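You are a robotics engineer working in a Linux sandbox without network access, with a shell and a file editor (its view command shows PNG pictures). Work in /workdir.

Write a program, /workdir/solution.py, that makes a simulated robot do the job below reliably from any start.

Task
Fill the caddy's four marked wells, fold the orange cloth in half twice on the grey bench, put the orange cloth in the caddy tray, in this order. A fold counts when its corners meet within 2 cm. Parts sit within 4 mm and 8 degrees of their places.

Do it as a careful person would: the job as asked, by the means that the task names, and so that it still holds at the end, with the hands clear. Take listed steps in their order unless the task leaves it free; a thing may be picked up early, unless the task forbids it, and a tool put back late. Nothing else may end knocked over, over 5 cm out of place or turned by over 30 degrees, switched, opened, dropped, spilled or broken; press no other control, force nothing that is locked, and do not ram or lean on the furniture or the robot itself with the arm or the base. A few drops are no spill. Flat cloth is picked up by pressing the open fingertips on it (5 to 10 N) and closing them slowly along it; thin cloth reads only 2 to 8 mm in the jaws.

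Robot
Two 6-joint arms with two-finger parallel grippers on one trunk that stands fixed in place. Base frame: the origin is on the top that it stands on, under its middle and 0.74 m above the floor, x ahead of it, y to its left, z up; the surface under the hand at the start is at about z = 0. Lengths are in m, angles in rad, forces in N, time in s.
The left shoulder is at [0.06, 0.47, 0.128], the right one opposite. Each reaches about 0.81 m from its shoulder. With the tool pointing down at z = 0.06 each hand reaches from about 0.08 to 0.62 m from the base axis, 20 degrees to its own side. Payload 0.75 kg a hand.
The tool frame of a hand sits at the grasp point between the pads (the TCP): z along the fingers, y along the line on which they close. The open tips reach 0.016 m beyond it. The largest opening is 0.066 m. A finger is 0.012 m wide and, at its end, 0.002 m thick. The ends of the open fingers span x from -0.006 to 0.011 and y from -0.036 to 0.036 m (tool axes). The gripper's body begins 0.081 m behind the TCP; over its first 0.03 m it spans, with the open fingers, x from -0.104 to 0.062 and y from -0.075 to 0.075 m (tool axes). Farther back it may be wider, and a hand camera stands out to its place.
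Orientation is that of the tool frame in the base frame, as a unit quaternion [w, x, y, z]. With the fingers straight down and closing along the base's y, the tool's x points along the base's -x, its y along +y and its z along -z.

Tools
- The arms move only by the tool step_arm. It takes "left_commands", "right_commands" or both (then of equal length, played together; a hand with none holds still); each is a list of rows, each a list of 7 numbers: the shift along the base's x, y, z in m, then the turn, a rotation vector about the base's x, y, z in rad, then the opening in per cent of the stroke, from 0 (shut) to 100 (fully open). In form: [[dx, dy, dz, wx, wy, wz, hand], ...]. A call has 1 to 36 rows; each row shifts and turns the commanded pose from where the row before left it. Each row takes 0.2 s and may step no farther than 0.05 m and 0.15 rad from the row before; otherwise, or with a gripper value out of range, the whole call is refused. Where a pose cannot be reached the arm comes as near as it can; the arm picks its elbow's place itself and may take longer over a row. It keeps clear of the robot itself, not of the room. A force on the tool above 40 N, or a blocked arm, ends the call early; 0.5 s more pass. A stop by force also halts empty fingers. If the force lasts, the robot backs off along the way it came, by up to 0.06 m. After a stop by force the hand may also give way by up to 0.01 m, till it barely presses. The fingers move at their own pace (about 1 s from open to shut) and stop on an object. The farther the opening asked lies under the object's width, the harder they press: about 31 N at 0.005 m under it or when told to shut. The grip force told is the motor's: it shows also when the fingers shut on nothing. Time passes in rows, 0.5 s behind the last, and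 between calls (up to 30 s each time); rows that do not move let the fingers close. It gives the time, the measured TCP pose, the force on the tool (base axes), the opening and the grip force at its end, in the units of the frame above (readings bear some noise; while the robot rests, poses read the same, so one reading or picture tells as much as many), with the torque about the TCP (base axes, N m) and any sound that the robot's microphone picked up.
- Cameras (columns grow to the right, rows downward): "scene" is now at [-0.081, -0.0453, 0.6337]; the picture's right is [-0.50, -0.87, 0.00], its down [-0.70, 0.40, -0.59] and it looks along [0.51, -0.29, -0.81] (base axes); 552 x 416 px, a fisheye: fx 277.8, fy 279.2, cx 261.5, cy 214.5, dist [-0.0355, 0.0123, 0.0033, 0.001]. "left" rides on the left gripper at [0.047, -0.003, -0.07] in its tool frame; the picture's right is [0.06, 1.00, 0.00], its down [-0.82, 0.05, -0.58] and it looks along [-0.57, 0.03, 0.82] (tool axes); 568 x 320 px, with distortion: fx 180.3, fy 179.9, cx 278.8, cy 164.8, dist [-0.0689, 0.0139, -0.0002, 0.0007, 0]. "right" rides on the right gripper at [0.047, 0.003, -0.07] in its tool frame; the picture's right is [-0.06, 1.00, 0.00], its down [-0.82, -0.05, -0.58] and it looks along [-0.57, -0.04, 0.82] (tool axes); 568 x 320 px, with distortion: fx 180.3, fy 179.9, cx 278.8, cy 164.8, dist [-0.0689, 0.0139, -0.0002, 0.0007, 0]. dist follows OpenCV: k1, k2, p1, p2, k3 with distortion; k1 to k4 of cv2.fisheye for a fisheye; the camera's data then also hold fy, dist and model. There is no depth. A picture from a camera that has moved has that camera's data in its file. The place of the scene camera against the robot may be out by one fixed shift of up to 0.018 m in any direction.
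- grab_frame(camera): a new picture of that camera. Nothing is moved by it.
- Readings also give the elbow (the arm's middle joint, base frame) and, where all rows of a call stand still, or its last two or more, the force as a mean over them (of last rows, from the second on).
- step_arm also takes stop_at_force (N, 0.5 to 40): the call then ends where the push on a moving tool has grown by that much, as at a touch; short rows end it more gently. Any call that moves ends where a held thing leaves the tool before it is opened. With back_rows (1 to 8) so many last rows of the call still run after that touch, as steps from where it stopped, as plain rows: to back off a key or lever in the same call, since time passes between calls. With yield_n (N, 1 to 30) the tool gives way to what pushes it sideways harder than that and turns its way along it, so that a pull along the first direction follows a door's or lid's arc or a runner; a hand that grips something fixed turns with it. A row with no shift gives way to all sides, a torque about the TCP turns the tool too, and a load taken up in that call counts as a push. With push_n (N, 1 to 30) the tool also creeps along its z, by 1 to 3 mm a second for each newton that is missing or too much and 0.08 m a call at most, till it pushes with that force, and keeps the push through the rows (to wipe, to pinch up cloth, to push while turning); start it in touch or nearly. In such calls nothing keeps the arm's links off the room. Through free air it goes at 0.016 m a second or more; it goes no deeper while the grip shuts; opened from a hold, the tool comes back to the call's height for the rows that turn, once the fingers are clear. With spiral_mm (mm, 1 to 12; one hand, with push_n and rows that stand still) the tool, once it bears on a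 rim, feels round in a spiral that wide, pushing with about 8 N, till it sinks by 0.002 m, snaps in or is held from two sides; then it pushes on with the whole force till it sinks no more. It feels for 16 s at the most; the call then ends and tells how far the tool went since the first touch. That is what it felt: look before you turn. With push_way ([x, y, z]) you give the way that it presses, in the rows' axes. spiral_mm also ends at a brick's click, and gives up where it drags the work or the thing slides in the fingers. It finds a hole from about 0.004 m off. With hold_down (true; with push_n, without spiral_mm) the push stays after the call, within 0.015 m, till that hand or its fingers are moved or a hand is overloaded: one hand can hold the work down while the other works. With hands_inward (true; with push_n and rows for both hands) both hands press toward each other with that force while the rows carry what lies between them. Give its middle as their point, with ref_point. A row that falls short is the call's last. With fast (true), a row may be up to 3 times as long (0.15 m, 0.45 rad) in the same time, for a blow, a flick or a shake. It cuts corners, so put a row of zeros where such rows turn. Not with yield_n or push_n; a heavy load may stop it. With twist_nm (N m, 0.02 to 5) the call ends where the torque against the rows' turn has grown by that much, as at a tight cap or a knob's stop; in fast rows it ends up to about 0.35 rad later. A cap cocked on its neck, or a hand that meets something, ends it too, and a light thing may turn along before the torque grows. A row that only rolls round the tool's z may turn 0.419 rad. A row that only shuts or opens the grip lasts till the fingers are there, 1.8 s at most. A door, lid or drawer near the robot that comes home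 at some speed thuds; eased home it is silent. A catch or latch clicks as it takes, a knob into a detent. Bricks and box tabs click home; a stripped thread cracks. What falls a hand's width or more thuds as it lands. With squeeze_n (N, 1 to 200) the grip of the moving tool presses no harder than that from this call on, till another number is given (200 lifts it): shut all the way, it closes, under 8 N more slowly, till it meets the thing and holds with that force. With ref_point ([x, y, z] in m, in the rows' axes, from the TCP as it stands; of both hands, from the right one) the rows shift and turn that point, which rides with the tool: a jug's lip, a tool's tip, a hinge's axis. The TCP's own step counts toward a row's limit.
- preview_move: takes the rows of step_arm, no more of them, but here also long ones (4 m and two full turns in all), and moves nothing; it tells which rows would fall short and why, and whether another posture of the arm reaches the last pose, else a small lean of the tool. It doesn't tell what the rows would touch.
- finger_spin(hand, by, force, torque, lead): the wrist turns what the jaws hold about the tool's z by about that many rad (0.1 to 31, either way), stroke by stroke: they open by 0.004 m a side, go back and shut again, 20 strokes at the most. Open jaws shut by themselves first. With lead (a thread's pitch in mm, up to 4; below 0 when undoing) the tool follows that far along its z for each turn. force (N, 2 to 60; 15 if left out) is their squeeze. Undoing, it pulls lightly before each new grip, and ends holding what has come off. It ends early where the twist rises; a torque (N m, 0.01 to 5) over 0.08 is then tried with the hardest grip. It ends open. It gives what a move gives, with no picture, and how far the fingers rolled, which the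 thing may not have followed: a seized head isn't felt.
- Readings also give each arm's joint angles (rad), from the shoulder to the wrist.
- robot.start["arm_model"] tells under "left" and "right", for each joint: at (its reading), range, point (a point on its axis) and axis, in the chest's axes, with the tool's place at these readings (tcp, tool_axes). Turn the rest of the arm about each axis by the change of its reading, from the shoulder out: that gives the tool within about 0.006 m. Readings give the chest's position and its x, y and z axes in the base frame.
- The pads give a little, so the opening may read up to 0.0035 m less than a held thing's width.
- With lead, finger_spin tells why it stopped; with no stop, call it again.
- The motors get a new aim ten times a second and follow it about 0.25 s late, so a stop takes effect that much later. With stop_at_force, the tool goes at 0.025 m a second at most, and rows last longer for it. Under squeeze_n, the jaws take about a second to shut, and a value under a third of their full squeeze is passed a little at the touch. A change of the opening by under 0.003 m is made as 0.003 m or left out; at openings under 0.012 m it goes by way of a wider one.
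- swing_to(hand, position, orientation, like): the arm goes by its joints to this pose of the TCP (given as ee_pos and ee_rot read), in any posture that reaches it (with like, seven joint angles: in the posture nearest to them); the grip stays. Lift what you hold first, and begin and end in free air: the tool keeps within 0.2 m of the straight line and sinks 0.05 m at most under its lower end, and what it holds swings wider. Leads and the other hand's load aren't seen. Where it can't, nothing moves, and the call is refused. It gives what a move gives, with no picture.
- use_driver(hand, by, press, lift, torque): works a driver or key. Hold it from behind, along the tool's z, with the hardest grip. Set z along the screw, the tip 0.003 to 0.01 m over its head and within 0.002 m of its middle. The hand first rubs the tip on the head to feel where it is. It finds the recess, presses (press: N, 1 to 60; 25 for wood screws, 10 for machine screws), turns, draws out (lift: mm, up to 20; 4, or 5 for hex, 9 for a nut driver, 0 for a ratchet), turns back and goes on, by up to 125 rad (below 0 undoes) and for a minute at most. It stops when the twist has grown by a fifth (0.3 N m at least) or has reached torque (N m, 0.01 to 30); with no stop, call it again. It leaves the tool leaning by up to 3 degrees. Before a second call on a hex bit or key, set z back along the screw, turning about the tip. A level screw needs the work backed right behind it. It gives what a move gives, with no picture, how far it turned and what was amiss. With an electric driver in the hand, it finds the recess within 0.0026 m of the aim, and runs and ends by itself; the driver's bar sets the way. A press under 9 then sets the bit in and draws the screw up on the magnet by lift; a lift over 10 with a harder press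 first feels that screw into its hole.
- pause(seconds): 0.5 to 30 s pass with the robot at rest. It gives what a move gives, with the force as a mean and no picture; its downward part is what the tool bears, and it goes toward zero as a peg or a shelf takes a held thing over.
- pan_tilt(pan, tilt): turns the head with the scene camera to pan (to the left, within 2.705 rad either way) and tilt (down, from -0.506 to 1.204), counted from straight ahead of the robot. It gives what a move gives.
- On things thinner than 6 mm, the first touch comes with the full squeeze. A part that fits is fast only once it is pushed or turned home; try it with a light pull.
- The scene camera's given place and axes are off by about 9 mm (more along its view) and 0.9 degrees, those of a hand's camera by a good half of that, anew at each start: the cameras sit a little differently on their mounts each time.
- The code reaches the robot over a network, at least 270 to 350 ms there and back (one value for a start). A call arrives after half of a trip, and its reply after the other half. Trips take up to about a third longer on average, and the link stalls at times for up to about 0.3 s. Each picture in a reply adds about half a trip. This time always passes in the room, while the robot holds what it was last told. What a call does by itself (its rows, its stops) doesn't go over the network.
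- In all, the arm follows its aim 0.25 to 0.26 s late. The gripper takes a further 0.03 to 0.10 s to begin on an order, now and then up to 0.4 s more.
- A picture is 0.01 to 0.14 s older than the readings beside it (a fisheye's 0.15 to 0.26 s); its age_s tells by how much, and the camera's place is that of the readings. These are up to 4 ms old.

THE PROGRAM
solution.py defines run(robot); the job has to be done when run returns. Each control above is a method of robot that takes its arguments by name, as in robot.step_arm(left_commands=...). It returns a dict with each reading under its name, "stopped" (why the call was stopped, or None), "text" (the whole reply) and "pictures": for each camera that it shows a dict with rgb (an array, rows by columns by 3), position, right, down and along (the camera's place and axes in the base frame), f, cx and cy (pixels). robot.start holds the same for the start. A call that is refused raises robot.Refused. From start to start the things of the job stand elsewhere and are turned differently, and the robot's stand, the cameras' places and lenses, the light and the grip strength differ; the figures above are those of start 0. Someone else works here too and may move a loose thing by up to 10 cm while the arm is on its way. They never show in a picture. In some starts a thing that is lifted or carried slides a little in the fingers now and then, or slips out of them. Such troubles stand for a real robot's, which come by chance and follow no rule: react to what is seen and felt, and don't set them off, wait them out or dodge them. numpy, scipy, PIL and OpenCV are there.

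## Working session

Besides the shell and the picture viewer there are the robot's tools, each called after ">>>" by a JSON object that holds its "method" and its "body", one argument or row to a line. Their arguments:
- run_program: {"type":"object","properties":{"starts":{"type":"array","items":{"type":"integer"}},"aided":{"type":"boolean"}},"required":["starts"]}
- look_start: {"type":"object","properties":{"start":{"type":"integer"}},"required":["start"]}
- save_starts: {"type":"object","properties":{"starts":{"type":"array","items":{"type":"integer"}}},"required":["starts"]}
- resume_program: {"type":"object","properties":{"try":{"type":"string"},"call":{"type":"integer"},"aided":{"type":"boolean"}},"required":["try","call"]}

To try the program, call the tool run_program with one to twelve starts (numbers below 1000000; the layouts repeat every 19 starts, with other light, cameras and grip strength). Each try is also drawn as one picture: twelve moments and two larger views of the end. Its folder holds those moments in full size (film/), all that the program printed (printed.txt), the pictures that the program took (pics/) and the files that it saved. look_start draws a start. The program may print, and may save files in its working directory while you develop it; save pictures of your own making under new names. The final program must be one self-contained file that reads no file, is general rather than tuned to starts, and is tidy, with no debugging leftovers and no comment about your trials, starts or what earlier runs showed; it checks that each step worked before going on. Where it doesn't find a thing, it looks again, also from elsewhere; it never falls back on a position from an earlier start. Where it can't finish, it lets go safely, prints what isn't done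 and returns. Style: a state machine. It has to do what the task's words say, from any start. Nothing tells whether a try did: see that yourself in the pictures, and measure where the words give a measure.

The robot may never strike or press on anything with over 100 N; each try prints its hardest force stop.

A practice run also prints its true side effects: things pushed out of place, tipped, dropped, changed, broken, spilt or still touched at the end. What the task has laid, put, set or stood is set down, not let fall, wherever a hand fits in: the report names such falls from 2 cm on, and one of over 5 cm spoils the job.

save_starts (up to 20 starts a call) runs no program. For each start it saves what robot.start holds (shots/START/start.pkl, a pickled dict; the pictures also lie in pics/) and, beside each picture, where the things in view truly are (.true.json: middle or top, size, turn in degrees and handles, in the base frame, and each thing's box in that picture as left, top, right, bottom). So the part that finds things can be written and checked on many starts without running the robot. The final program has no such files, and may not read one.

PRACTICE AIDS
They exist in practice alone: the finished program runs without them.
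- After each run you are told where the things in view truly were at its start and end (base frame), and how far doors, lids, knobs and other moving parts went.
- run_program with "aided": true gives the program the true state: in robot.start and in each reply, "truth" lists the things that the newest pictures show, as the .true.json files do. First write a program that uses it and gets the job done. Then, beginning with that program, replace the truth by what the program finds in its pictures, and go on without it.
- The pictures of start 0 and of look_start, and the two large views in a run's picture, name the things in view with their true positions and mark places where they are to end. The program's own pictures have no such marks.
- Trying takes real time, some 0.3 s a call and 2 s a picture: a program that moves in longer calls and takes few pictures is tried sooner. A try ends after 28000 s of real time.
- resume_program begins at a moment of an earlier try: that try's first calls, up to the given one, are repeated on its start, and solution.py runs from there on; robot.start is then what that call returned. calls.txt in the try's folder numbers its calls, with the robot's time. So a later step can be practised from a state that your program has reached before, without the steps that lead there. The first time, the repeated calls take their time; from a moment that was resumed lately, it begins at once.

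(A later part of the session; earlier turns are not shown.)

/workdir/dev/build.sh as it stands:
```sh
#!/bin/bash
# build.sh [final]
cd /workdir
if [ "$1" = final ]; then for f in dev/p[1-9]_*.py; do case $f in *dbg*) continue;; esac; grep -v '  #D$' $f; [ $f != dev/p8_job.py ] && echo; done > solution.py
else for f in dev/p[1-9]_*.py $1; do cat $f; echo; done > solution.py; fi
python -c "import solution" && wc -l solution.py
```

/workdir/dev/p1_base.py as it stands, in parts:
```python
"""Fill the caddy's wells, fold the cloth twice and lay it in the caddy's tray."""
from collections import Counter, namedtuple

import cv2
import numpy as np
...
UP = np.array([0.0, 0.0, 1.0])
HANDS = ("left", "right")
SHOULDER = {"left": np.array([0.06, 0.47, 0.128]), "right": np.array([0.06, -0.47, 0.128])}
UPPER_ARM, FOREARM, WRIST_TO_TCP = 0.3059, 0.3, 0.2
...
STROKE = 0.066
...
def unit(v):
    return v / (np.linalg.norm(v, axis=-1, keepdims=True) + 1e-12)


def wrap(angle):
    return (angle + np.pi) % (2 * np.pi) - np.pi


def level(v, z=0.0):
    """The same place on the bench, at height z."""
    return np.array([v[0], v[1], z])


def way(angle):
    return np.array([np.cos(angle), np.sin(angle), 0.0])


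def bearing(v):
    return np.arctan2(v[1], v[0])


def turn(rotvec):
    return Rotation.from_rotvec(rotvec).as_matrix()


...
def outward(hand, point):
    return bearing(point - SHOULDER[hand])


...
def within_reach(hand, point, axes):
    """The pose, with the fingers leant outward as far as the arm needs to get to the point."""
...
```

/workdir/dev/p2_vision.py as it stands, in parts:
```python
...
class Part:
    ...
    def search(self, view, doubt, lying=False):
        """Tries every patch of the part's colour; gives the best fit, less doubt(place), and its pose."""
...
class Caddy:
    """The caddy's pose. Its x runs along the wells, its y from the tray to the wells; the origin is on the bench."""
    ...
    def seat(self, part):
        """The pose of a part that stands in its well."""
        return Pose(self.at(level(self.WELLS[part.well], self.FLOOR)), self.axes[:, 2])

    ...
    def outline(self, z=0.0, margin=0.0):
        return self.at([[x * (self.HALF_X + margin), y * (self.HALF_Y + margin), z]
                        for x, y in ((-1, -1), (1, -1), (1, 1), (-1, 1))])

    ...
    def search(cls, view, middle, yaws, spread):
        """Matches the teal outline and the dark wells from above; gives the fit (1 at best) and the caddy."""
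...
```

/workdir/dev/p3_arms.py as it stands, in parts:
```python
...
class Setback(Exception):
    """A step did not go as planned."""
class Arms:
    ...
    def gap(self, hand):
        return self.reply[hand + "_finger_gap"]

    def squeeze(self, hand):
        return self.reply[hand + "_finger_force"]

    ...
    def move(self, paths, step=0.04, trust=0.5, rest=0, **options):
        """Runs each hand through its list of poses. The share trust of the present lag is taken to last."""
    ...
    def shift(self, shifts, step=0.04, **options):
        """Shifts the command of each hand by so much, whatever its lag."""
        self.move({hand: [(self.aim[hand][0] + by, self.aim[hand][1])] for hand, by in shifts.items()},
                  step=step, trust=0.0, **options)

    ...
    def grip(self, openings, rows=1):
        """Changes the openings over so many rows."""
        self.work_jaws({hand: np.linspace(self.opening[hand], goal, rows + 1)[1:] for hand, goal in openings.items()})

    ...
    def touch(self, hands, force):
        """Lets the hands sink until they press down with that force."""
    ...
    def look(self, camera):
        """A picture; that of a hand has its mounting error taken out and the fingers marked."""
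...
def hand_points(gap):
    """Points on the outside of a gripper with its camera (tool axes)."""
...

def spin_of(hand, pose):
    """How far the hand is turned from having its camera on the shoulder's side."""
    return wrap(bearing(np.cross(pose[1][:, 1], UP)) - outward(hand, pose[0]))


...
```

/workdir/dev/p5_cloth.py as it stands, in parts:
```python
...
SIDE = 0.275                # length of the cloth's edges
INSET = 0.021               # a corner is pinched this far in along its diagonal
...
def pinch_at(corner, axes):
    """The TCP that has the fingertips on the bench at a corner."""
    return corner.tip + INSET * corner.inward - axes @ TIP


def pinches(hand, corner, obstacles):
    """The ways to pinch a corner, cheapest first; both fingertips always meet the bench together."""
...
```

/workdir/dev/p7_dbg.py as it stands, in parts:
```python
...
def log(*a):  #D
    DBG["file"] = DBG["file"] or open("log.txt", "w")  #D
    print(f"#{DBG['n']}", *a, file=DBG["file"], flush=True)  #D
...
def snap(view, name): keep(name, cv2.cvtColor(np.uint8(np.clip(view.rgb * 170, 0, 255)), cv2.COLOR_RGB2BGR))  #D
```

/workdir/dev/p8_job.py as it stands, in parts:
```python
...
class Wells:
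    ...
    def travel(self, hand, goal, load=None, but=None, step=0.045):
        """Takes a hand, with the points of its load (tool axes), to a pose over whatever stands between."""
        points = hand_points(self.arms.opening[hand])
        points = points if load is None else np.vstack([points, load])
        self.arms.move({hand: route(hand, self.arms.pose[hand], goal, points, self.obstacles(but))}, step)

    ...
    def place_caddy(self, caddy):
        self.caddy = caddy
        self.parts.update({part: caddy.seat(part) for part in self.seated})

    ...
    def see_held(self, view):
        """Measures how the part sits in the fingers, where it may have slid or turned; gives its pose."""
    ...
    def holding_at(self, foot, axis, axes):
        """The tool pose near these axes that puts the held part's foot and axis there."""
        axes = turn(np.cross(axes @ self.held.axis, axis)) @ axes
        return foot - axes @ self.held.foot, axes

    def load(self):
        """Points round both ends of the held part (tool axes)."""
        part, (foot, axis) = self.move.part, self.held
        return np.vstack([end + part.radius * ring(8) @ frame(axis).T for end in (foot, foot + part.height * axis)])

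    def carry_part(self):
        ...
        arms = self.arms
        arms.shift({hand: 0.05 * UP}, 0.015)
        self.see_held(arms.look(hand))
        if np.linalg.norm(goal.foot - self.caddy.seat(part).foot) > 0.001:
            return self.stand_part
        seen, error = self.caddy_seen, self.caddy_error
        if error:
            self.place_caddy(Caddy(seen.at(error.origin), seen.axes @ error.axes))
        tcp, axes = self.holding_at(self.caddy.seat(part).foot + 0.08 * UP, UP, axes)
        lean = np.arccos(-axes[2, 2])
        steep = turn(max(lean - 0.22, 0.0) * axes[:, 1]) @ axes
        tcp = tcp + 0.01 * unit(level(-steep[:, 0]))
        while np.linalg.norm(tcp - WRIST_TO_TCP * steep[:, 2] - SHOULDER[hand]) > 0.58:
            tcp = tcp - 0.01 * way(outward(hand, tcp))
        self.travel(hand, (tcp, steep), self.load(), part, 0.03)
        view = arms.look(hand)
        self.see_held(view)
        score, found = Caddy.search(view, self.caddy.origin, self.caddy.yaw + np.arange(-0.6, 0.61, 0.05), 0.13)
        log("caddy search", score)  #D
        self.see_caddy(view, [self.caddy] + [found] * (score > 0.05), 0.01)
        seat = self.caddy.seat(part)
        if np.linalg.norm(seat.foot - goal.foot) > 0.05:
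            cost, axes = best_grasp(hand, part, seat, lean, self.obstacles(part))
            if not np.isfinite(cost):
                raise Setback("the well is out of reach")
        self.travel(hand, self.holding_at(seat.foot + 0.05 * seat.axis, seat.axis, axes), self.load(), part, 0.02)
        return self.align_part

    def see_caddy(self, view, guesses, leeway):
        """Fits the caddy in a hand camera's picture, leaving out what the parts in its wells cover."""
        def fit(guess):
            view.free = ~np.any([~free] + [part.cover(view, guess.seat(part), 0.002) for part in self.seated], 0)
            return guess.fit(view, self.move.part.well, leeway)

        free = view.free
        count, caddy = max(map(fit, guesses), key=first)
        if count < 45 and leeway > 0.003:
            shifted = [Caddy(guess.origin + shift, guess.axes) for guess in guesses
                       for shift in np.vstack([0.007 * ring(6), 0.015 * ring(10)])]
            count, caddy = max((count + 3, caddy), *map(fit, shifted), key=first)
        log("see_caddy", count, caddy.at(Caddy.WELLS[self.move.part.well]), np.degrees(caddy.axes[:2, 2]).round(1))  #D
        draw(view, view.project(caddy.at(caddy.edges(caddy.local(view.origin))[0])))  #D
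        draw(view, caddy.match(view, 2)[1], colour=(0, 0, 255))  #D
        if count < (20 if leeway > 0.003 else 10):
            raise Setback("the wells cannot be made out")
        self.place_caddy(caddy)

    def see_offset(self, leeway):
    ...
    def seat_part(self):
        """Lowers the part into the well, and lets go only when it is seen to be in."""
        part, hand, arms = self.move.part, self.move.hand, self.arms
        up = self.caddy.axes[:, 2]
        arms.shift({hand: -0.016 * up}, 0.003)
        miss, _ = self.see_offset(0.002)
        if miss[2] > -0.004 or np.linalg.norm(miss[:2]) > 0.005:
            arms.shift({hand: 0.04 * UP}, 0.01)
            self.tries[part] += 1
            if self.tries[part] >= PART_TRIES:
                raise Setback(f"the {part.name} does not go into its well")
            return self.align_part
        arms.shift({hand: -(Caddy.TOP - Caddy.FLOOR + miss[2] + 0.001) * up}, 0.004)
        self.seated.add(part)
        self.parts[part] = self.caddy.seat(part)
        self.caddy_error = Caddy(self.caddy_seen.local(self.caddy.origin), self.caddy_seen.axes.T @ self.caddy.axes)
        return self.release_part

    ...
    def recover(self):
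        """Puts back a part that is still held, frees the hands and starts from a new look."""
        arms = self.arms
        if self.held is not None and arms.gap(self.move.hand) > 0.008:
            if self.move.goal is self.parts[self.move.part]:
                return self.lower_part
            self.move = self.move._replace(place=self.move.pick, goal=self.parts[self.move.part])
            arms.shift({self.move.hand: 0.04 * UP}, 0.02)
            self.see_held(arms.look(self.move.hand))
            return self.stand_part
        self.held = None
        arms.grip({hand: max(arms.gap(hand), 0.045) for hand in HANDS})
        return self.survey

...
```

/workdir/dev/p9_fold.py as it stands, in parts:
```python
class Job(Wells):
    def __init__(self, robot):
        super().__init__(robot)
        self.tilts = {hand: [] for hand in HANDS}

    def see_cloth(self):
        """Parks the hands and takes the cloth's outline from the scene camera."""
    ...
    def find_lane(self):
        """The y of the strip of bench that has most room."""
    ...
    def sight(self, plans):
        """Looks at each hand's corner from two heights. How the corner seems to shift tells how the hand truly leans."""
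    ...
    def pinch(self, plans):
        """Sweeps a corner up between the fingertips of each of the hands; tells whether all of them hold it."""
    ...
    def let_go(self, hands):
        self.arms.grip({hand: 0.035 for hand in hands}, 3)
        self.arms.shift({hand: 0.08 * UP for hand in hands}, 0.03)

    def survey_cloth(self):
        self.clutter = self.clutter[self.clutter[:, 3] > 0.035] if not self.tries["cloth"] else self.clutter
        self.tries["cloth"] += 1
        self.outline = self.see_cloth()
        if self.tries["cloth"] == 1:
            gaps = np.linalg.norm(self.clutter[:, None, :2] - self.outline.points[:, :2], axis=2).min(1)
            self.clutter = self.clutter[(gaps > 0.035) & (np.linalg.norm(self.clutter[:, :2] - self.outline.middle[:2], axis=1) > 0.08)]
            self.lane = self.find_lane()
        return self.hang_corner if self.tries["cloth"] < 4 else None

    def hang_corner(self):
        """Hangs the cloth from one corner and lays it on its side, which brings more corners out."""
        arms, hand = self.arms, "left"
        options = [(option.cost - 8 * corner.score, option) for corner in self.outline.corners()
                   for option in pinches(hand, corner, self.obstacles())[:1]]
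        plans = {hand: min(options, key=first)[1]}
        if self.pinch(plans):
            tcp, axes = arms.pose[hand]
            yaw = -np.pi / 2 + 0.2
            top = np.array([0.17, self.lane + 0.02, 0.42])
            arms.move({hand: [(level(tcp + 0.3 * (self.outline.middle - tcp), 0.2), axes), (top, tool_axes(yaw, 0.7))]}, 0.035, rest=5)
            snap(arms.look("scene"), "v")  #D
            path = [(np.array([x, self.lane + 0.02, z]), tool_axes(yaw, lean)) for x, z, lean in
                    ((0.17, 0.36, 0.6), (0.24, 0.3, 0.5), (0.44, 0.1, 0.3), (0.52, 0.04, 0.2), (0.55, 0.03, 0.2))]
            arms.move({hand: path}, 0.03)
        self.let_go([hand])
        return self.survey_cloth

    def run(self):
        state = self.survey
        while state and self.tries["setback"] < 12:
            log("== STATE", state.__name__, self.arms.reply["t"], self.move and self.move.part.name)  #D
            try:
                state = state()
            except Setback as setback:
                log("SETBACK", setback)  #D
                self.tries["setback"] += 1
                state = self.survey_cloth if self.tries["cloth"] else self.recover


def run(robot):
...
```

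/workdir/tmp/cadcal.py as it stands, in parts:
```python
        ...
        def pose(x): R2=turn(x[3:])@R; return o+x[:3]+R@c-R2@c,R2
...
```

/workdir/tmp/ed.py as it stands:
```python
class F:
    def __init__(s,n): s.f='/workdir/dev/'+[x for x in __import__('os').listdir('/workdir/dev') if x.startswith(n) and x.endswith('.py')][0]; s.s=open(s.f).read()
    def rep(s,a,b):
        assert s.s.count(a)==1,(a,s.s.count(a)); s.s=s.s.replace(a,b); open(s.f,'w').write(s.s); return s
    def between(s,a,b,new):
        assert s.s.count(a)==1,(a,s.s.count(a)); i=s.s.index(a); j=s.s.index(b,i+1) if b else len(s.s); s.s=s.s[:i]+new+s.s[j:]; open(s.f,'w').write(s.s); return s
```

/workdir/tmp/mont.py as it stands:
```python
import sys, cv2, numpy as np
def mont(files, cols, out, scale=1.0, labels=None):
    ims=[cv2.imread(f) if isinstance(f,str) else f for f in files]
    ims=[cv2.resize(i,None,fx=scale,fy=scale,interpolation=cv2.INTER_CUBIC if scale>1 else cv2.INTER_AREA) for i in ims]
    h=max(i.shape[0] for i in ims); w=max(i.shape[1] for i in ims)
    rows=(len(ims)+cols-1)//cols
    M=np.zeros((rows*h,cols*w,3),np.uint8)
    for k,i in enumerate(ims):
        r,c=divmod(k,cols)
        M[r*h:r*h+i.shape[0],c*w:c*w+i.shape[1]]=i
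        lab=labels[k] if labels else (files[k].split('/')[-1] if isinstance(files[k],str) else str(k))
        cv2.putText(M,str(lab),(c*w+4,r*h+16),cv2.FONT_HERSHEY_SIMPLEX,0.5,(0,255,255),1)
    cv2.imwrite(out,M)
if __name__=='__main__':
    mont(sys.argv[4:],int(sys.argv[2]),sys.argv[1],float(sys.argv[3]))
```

View /workdir/tmp/a.png

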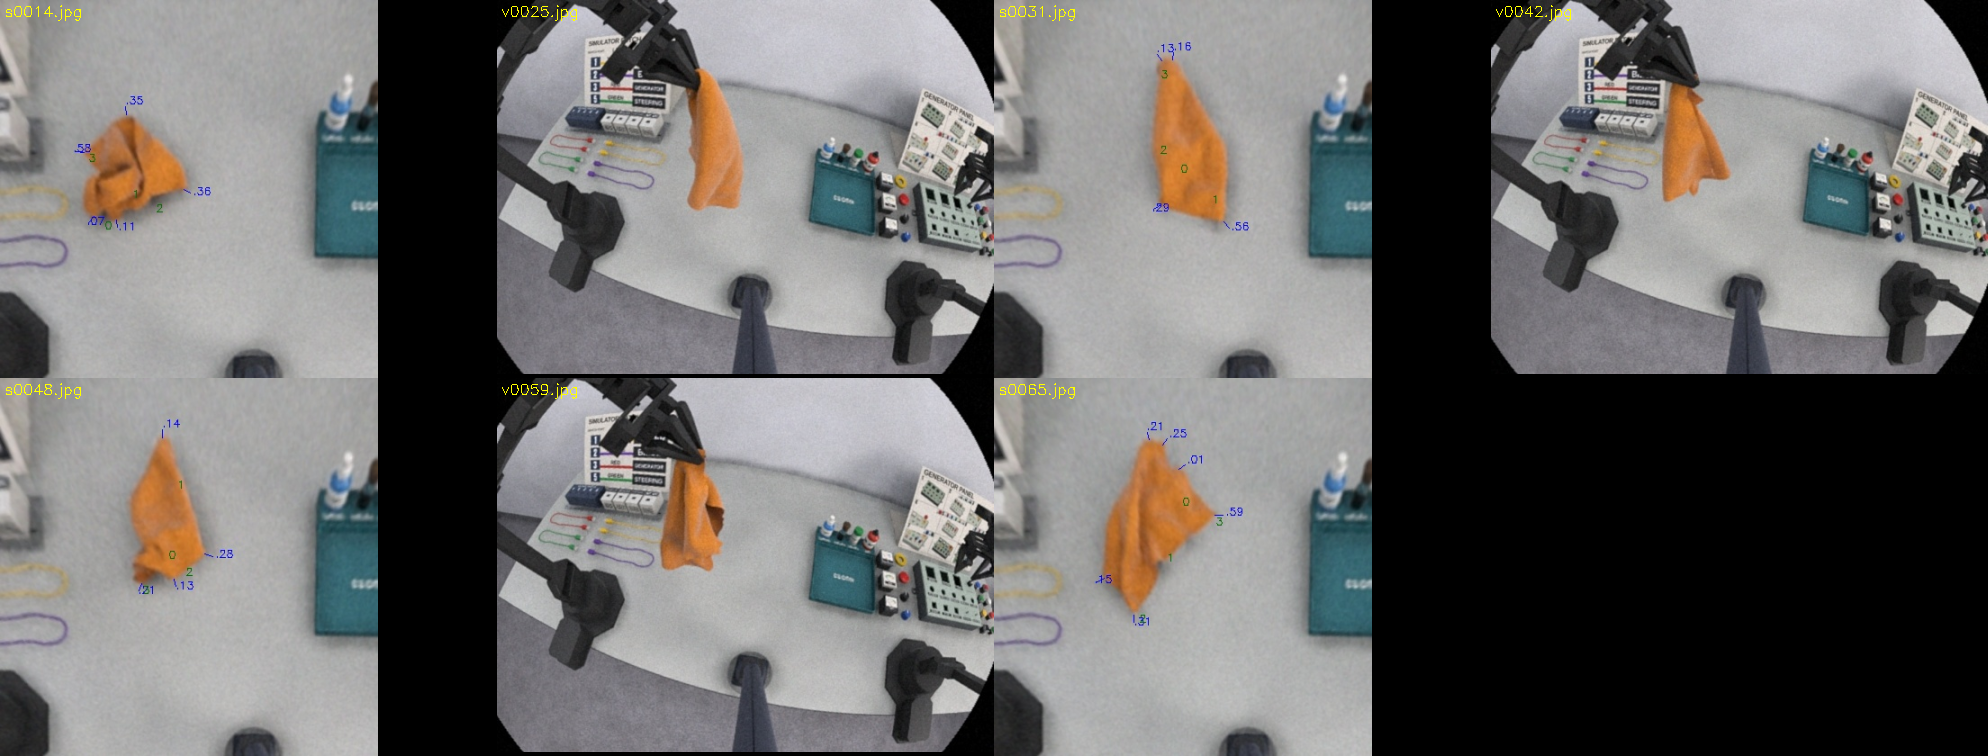

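```bash
cd /workdir; which gcc cc g++ clang tcc; ls runs/015_start10/film | head -20; python tmp/mont.py tmp/a.png 6 0.55 $(ls runs/015_start10/film/* | head -12) $(ls runs/015_start0/film/* | head -12); grep TRUTH runs/015_start10/log.txt | tr -s ' ' | cut -c1-120 | awk 'NR%2'
```

```text
00_0s.png
01_12s.png
02_34s.png
03_53s.png
04_80s.png
05_98s.png
06_126s.png
07_155s.png
08_196s.png
09_233s.png
10_292s.png
11_328s.png
#6 TRUTH 0.33 [0.3 0.232 0.005 0.365 0.179 0.001 0.414 0.127 0.039 0.449 0.285 0.001]
#28 TRUTH 0.35 [0.3 0.232 0.006 0.365 0.179 0.001 0.411 0.132 0.027 0.485 0.287 0.001]
#50 TRUTH 0.43 [0.304 0.23 0.012 0.365 0.179 0.001 0.411 0.137 0.023 0.547 0.269 0.001]
#72 TRUTH 0.48 [0.32 0.257 0.033 0.367 0.182 0.001 0.41 0.133 0.032 0.576 0.247 0.001]
#94 TRUTH 0.55 [0.354 0.346 0.001 0.371 0.188 0.001 0.413 0.134 0.034 0.599 0.225 0.001]
#113 TRUTH 0.6 [0.378 0.358 0.001 0.371 0.191 0.001 0.42 0.109 0.047 0.616 0.219 0.001]
#133 TRUTH 0.68 [0.426 0.374 0.001 0.374 0.196 0.001 0.437 0.1 0.052 0.646 0.21 0.001]
#152 TRUTH 0.73 [0.476 0.39 0.007 0.385 0.204 0.001 0.441 0.101 0.052 0.666 0.193 0.001]
#174 TRUTH 0.8 [0.52 0.395 0.001 0.389 0.211 0.001 0.447 0.105 0.053 0.681 0.169 0.001]which: no gcc in (/usr/local/sbin:/usr/local/bin:/usr/sbin:/usr/bin:/sbin:/bin)
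which: no cc in (/usr/local/sbin:/usr/local/bin:/usr/sbin:/usr/bin:/sbin:/bin)
which: no g++ in (/usr/local/sbin:/usr/local/bin:/usr/sbin:/usr/bin:/sbin:/bin)
which: no clang in (/usr/local/sbin:/usr/local/bin:/usr/sbin:/usr/bin:/sbin:/bin)
which: no tcc in (/usr/local/sbin:/usr/local/bin:/usr/sbin:/usr/bin:/sbin:/bin)
```

View /workdir/tmp/a.png

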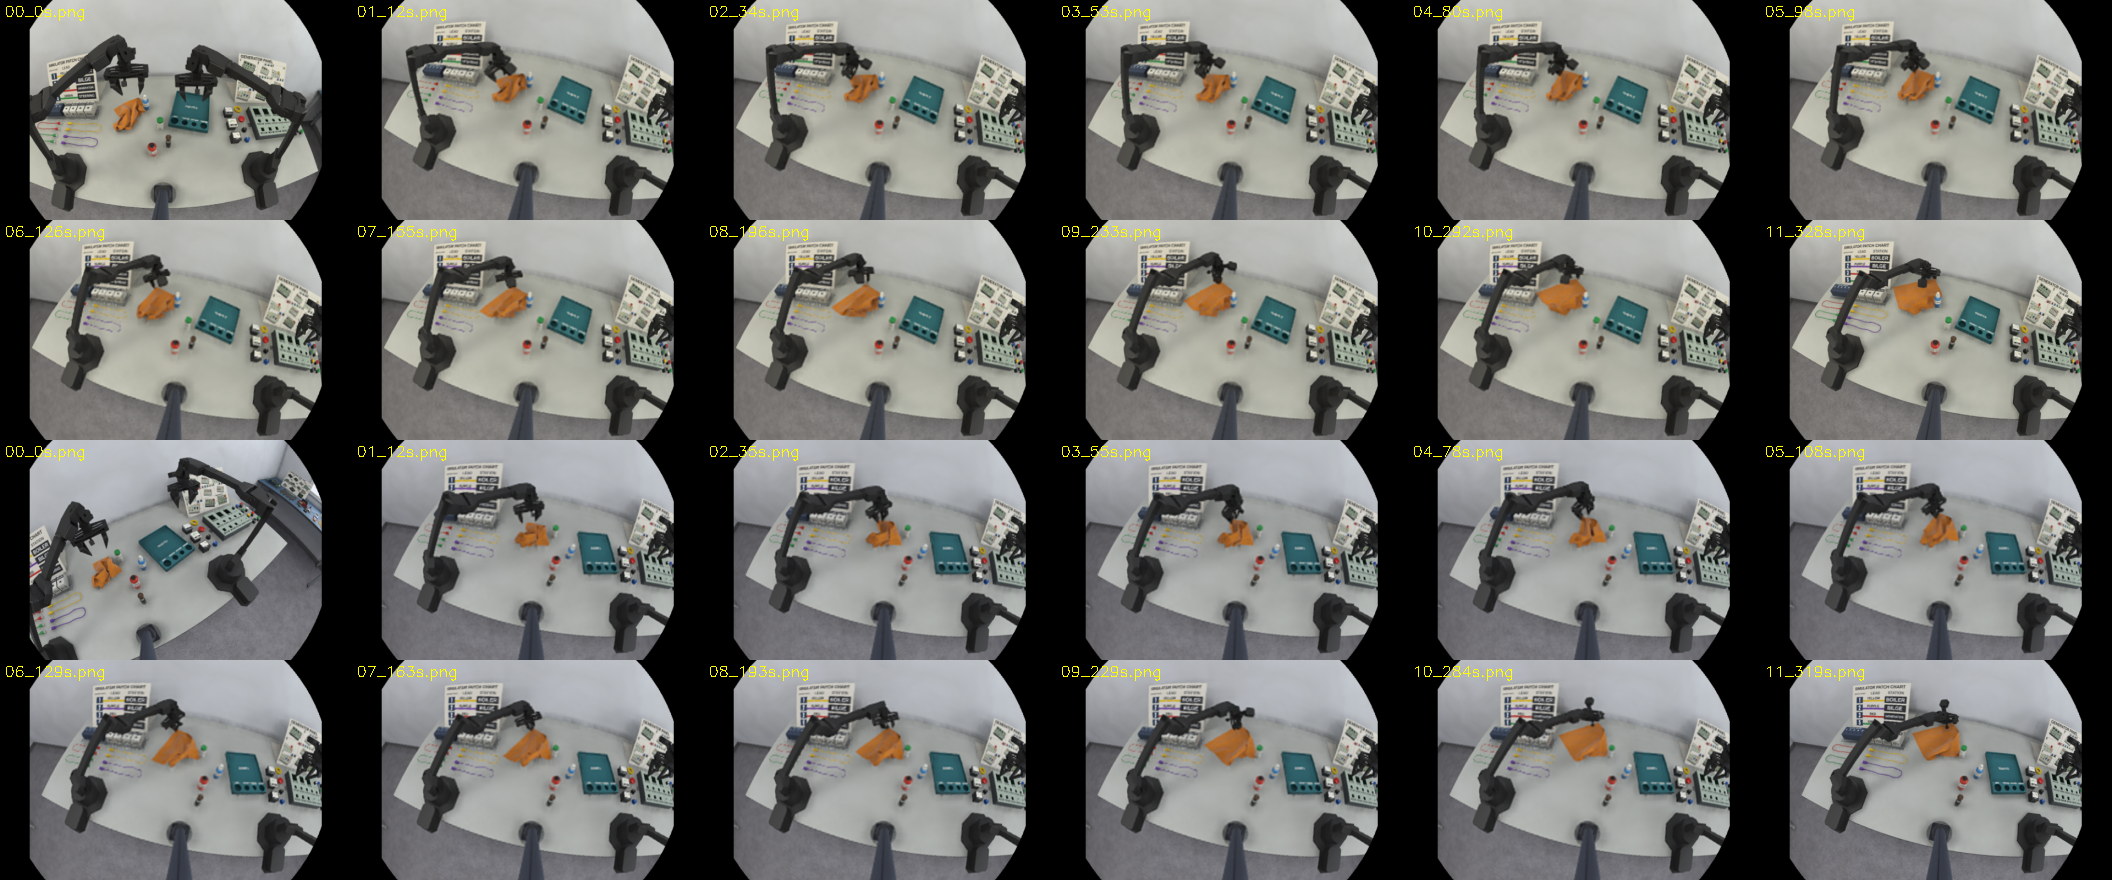

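```bash
cd /workdir; python - <<'E'
exec(open('/workdir/tmp/ed.py').read())
f=F('p8')
f.between('''        tcp, axes = self.holding_at(self.caddy.seat(part).foot + 0.08 * UP, UP, axes)''','''        seat = self.caddy.seat(part)
        if np.linalg.norm(seat.foot - goal.foot)''','''        lean = np.arccos(-self.holding_at(goal.foot, UP, axes)[1][2, 2])
        if not error or self.tries[part] > 1:
            self.place_caddy(self.look_for_caddy(0.15, 0.04)[1][-1])
        self.see_caddy(*self.look_for_caddy(0.08, 0.01), 0.01)
''')
f.rep('''    def see_caddy(self, view''','''    def look_for_caddy(self, height, back):
        """Takes the held part that high over its well and that far short of it; gives a picture and guesses."""
        _, part, hand, _, axes, _ = self.move
        tcp, axes = self.holding_at(self.caddy.seat(part).foot + height * UP, UP, axes)
        axes = turn(max(np.arccos(-axes[2, 2]) - 0.22, 0.0) * axes[:, 1]) @ axes
        tcp = tcp + back * unit(level(axes[:, 0])) * (1 if back > 0.02 else -1)
        while np.linalg.norm(tcp - WRIST_TO_TCP * axes[:, 2] - SHOULDER[hand]) > 0.58:
            tcp = tcp - 0.01 * way(outward(hand, tcp))
        self.travel(hand, (tcp, axes), self.load(), part, 0.03)
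        view = self.arms.look(hand)
        self.see_held(view)
        score, found = Caddy.search(view, self.caddy.origin, self.caddy.yaw + np.arange(-0.6, 0.61, 0.05), 0.13)
        log("caddy search", score, found and found.origin - self.caddy.origin)  #D
        return view, [self.caddy] + [found] * (score > 0.04)

    def see_caddy(self, view''')
f.rep("* (1 if back > 0.02 else -1)","").rep("self.look_for_caddy(0.08, 0.01)","self.look_for_caddy(0.08, -0.01)")
f.rep('''        if count < (20 if leeway > 0.003 else 10):
            raise Setback("the wells cannot be made out")
        self.place_caddy(caddy)
''','''        if count < 20 and leeway > 0.003:
            raise Setback("the wells cannot be made out")
        if count >= 10:
            self.place_caddy(caddy)
''')
f.rep('''        up = self.caddy.axes[:, 2]
        arms.shift({hand: -0.016 * up}, 0.003)''','''        arms.shift({hand: -0.016 * UP}, 0.003)''').rep("+ miss[2] + 0.001) * up}","+ miss[2] + 0.001) * UP}")
f.rep('''        if self.held is not None and arms.gap(self.move.hand) > 0.008:
''','''        if self.held is not None:
            arms.grip({self.move.hand: 0.0})
        if self.held is not None and arms.gap(self.move.hand) > 0.008:
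''')
f=F('p9')
f.between('    def survey_cloth(self):','    def run(self):','''    def survey_cloth(self):
        self.outline = self.see_cloth()
        if not self.tries["cloth"]:
            gaps = np.linalg.norm(self.clutter[:, None, :2] - self.outline.points[:, :2], axis=2).min(1)
            self.clutter = self.clutter[(gaps > 0.035) & (np.linalg.norm(self.clutter[:, :2] - self.outline.middle[:2], axis=1) > 0.08)]
            self.lane = self.find_lane()
        self.tries["cloth"] += 1
        log("AREA", round(self.outline.area / SIDE ** 2, 2))  #D
        if self.tries["cloth"] > 4 or self.outline.area > 0.97 * SIDE ** 2 and self.tries["spread"]:
            return None
        self.plans = self.plan_spread()
        return self.spread_cloth if self.plans else self.drag_corner

    def plan_spread(self):
        """Pinches for two corners that seem to share an edge, or None."""
        best, corners, obstacles = (12.0, None), [c for c in self.outline.corners() if c.score > 0.35], self.obstacles()
        for left, right in permutations(corners, 2):
            edge, span = unit(left.tip - right.tip), np.linalg.norm(left.tip - right.tip)
            sides = np.cross(edge, [left.inward, right.inward])[:, 2]
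            slants = np.arccos([-edge @ left.inward, edge @ right.inward])
            doubt = ((slants - 0.75) ** 2).sum() / 0.1 + ((span - SIDE) / (0.02 if span > SIDE else 0.04)) ** 2
            if sides.prod() > 0 and doubt < 8 and edge[1] > -0.1:
                for a, b in product(pinches("left", left, obstacles)[:6], pinches("right", right, obstacles)[:6]):
                    cost = doubt + a.cost + b.cost + 5 * (2 - left.score - right.score) + (1 - edge[1]) ** 2
                    if cost < best[0] and apart((pinch_at(left, a.axes), a.axes), (pinch_at(right, b.axes), b.axes)):
                        best = (cost, {"left": a, "right": b})
        log("spread cost", best[0])  #D
        return best[1]

    def drag_corner(self):
        """Drags a corner along the bench to an end of the lane, which draws the cloth open."""
        arms, hand, middle, options = self.arms, "left", self.outline.middle, []
        for corner, x in product(self.outline.corners(), (0.13, 0.64)):
            goal = np.array([x, self.lane, 0.0])
            gain = np.linalg.norm(goal - middle) - np.linalg.norm(corner.tip - middle)
            out = unit(corner.tip - middle) @ unit(goal - middle)
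            for plan in pinches(hand, corner, self.obstacles())[:1]:
                options.append((plan.cost - 8 * corner.score - 20 * gain + (1 - out) ** 2 * 2, plan, goal))
        _, plan, goal = min(options, key=first)
        plans, pull = {hand: plan}, unit(goal - middle)
        twist = wrap(bearing(-pull) - bearing(plan.corner.inward))
        log("DRAG", self.style, plan.corner.tip, goal)  #D
        if self.style:
            if self.pinch(plans):
                tcp, axes = arms.pose[hand]
                spin = spin_of(hand, (goal, axes))
                axes = turn((np.clip(spin + twist, -2.2, 2.2) - spin) * UP) @ axes
                arms.move({hand: [(goal + 0.035 * UP, axes), (goal + 0.01 * pull + 0.024 * UP, axes)]}, 0.02)
        else:
            self.sight(plans)
            spot, axes = pinch_at(*plans[hand][1:]), plans[hand].axes
            arms.move({hand: [(spot + 0.04 * UP, axes)]}, 0.02, 1.0)
            arms.grip({hand: 0.004})
            arms.move({hand: [(spot + 0.007 * UP, axes)]}, 0.015, 1.0)
            arms.touch([hand], 5)
            end = within_reach(hand, level(goal, arms.aim[hand][0][2]), axes)
            arms.move({hand: [end]}, 0.012, 0.0, push_n=5, push_way=[0, 0, -1])
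            arms.aim[hand] = arms.pose[hand]
            arms.shift({hand: 0.03 * UP})
        self.let_go([hand])
        return self.survey_cloth

    def spread_cloth(self):
        """Hangs the cloth from two corners and lays it down with a drag."""
        arms, plans = self.arms, self.plans
        self.tries["spread"] += 1
        if self.pinch(plans):
            tips = {hand: plan.corner.tip for hand, plan in plans.items()}
            edge = unit(tips["left"] - tips["right"])
            body = np.sign(np.cross(plans["left"].corner.inward, edge)[2])       # 1 where the cloth lies beyond the edge
            half = SIDE / 2 - 0.71 * INSET - 0.004

            def station(x, y, z, edge):
                poses = {}
                for hand, side in zip(HANDS, (1, -1)):
                    inward = body * np.cross(edge, UP) - side * edge
                    twist = wrap(bearing(inward) - bearing(plans[hand].corner.inward))
                    poses[hand] = (np.array([x, y, z]) + side * half * edge, turn(twist * UP) @ plans[hand].axes)
                return poses

            start, across = (tips["left"] + tips["right"]) / 2, np.array([0.0, 1.0, 0.0])
            over = start + 0.35 * (self.outline.middle - start)
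            end = 0.32 - body * half
            stations = [station(*over[:2], 0.12, edge), station(0.32, self.lane, 0.3, across), station(end + body * 0.31, self.lane, 0.31, across)]
            arms.move({hand: [poses[hand] for poses in stations] for hand in HANDS}, 0.025, rest=3)
            snap(arms.look("scene"), "v"); log("HANG", body, [(arms.gap(h), arms.squeeze(h)) for h in HANDS])  #D
            stations = [station(end + body * back, self.lane, z, across) for back, z in ((0.29, 0.255), (0.08, 0.055), (0.0, 0.026))]
            arms.move({hand: [poses[hand] for poses in stations] for hand in HANDS}, 0.02)
        self.let_go(HANDS)
        return self.survey_cloth

''')
f.rep('''        self.tilts =''','''        self.style = int(abs(self.arms.mount["left"][0][0]) * 1e4 + robot.start["pictures"]["left"]["f"] * 10) % 2  #D
        self.tilts =''')
f.rep('''state = self.survey_cloth if self.tries["cloth"] else self.recover''','''state = self.free_cloth if self.tries["cloth"] else self.recover''')
f.rep('''    def run(self):''','''    def free_cloth(self):
        self.let_go(HANDS)
        return self.survey_cloth

    def run(self):''')
F('p1').rep("from collections import Counter, namedtuple\n","from collections import Counter, namedtuple\nfrom itertools import permutations, product\n")
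F('p3').rep('''def spin_of(''','''def apart(left, right, margin=0.035):
    """Whether the two grippers keep clear of each other in these poses."""
    a, b = (tcp + hand_points(STROKE) @ axes.T for tcp, axes in (left, right))
    return np.linalg.norm(a[:, None] - b, axis=2).min() > margin


def spin_of(''')
E
dev/build.sh
```

```text
1585 solution.py
```

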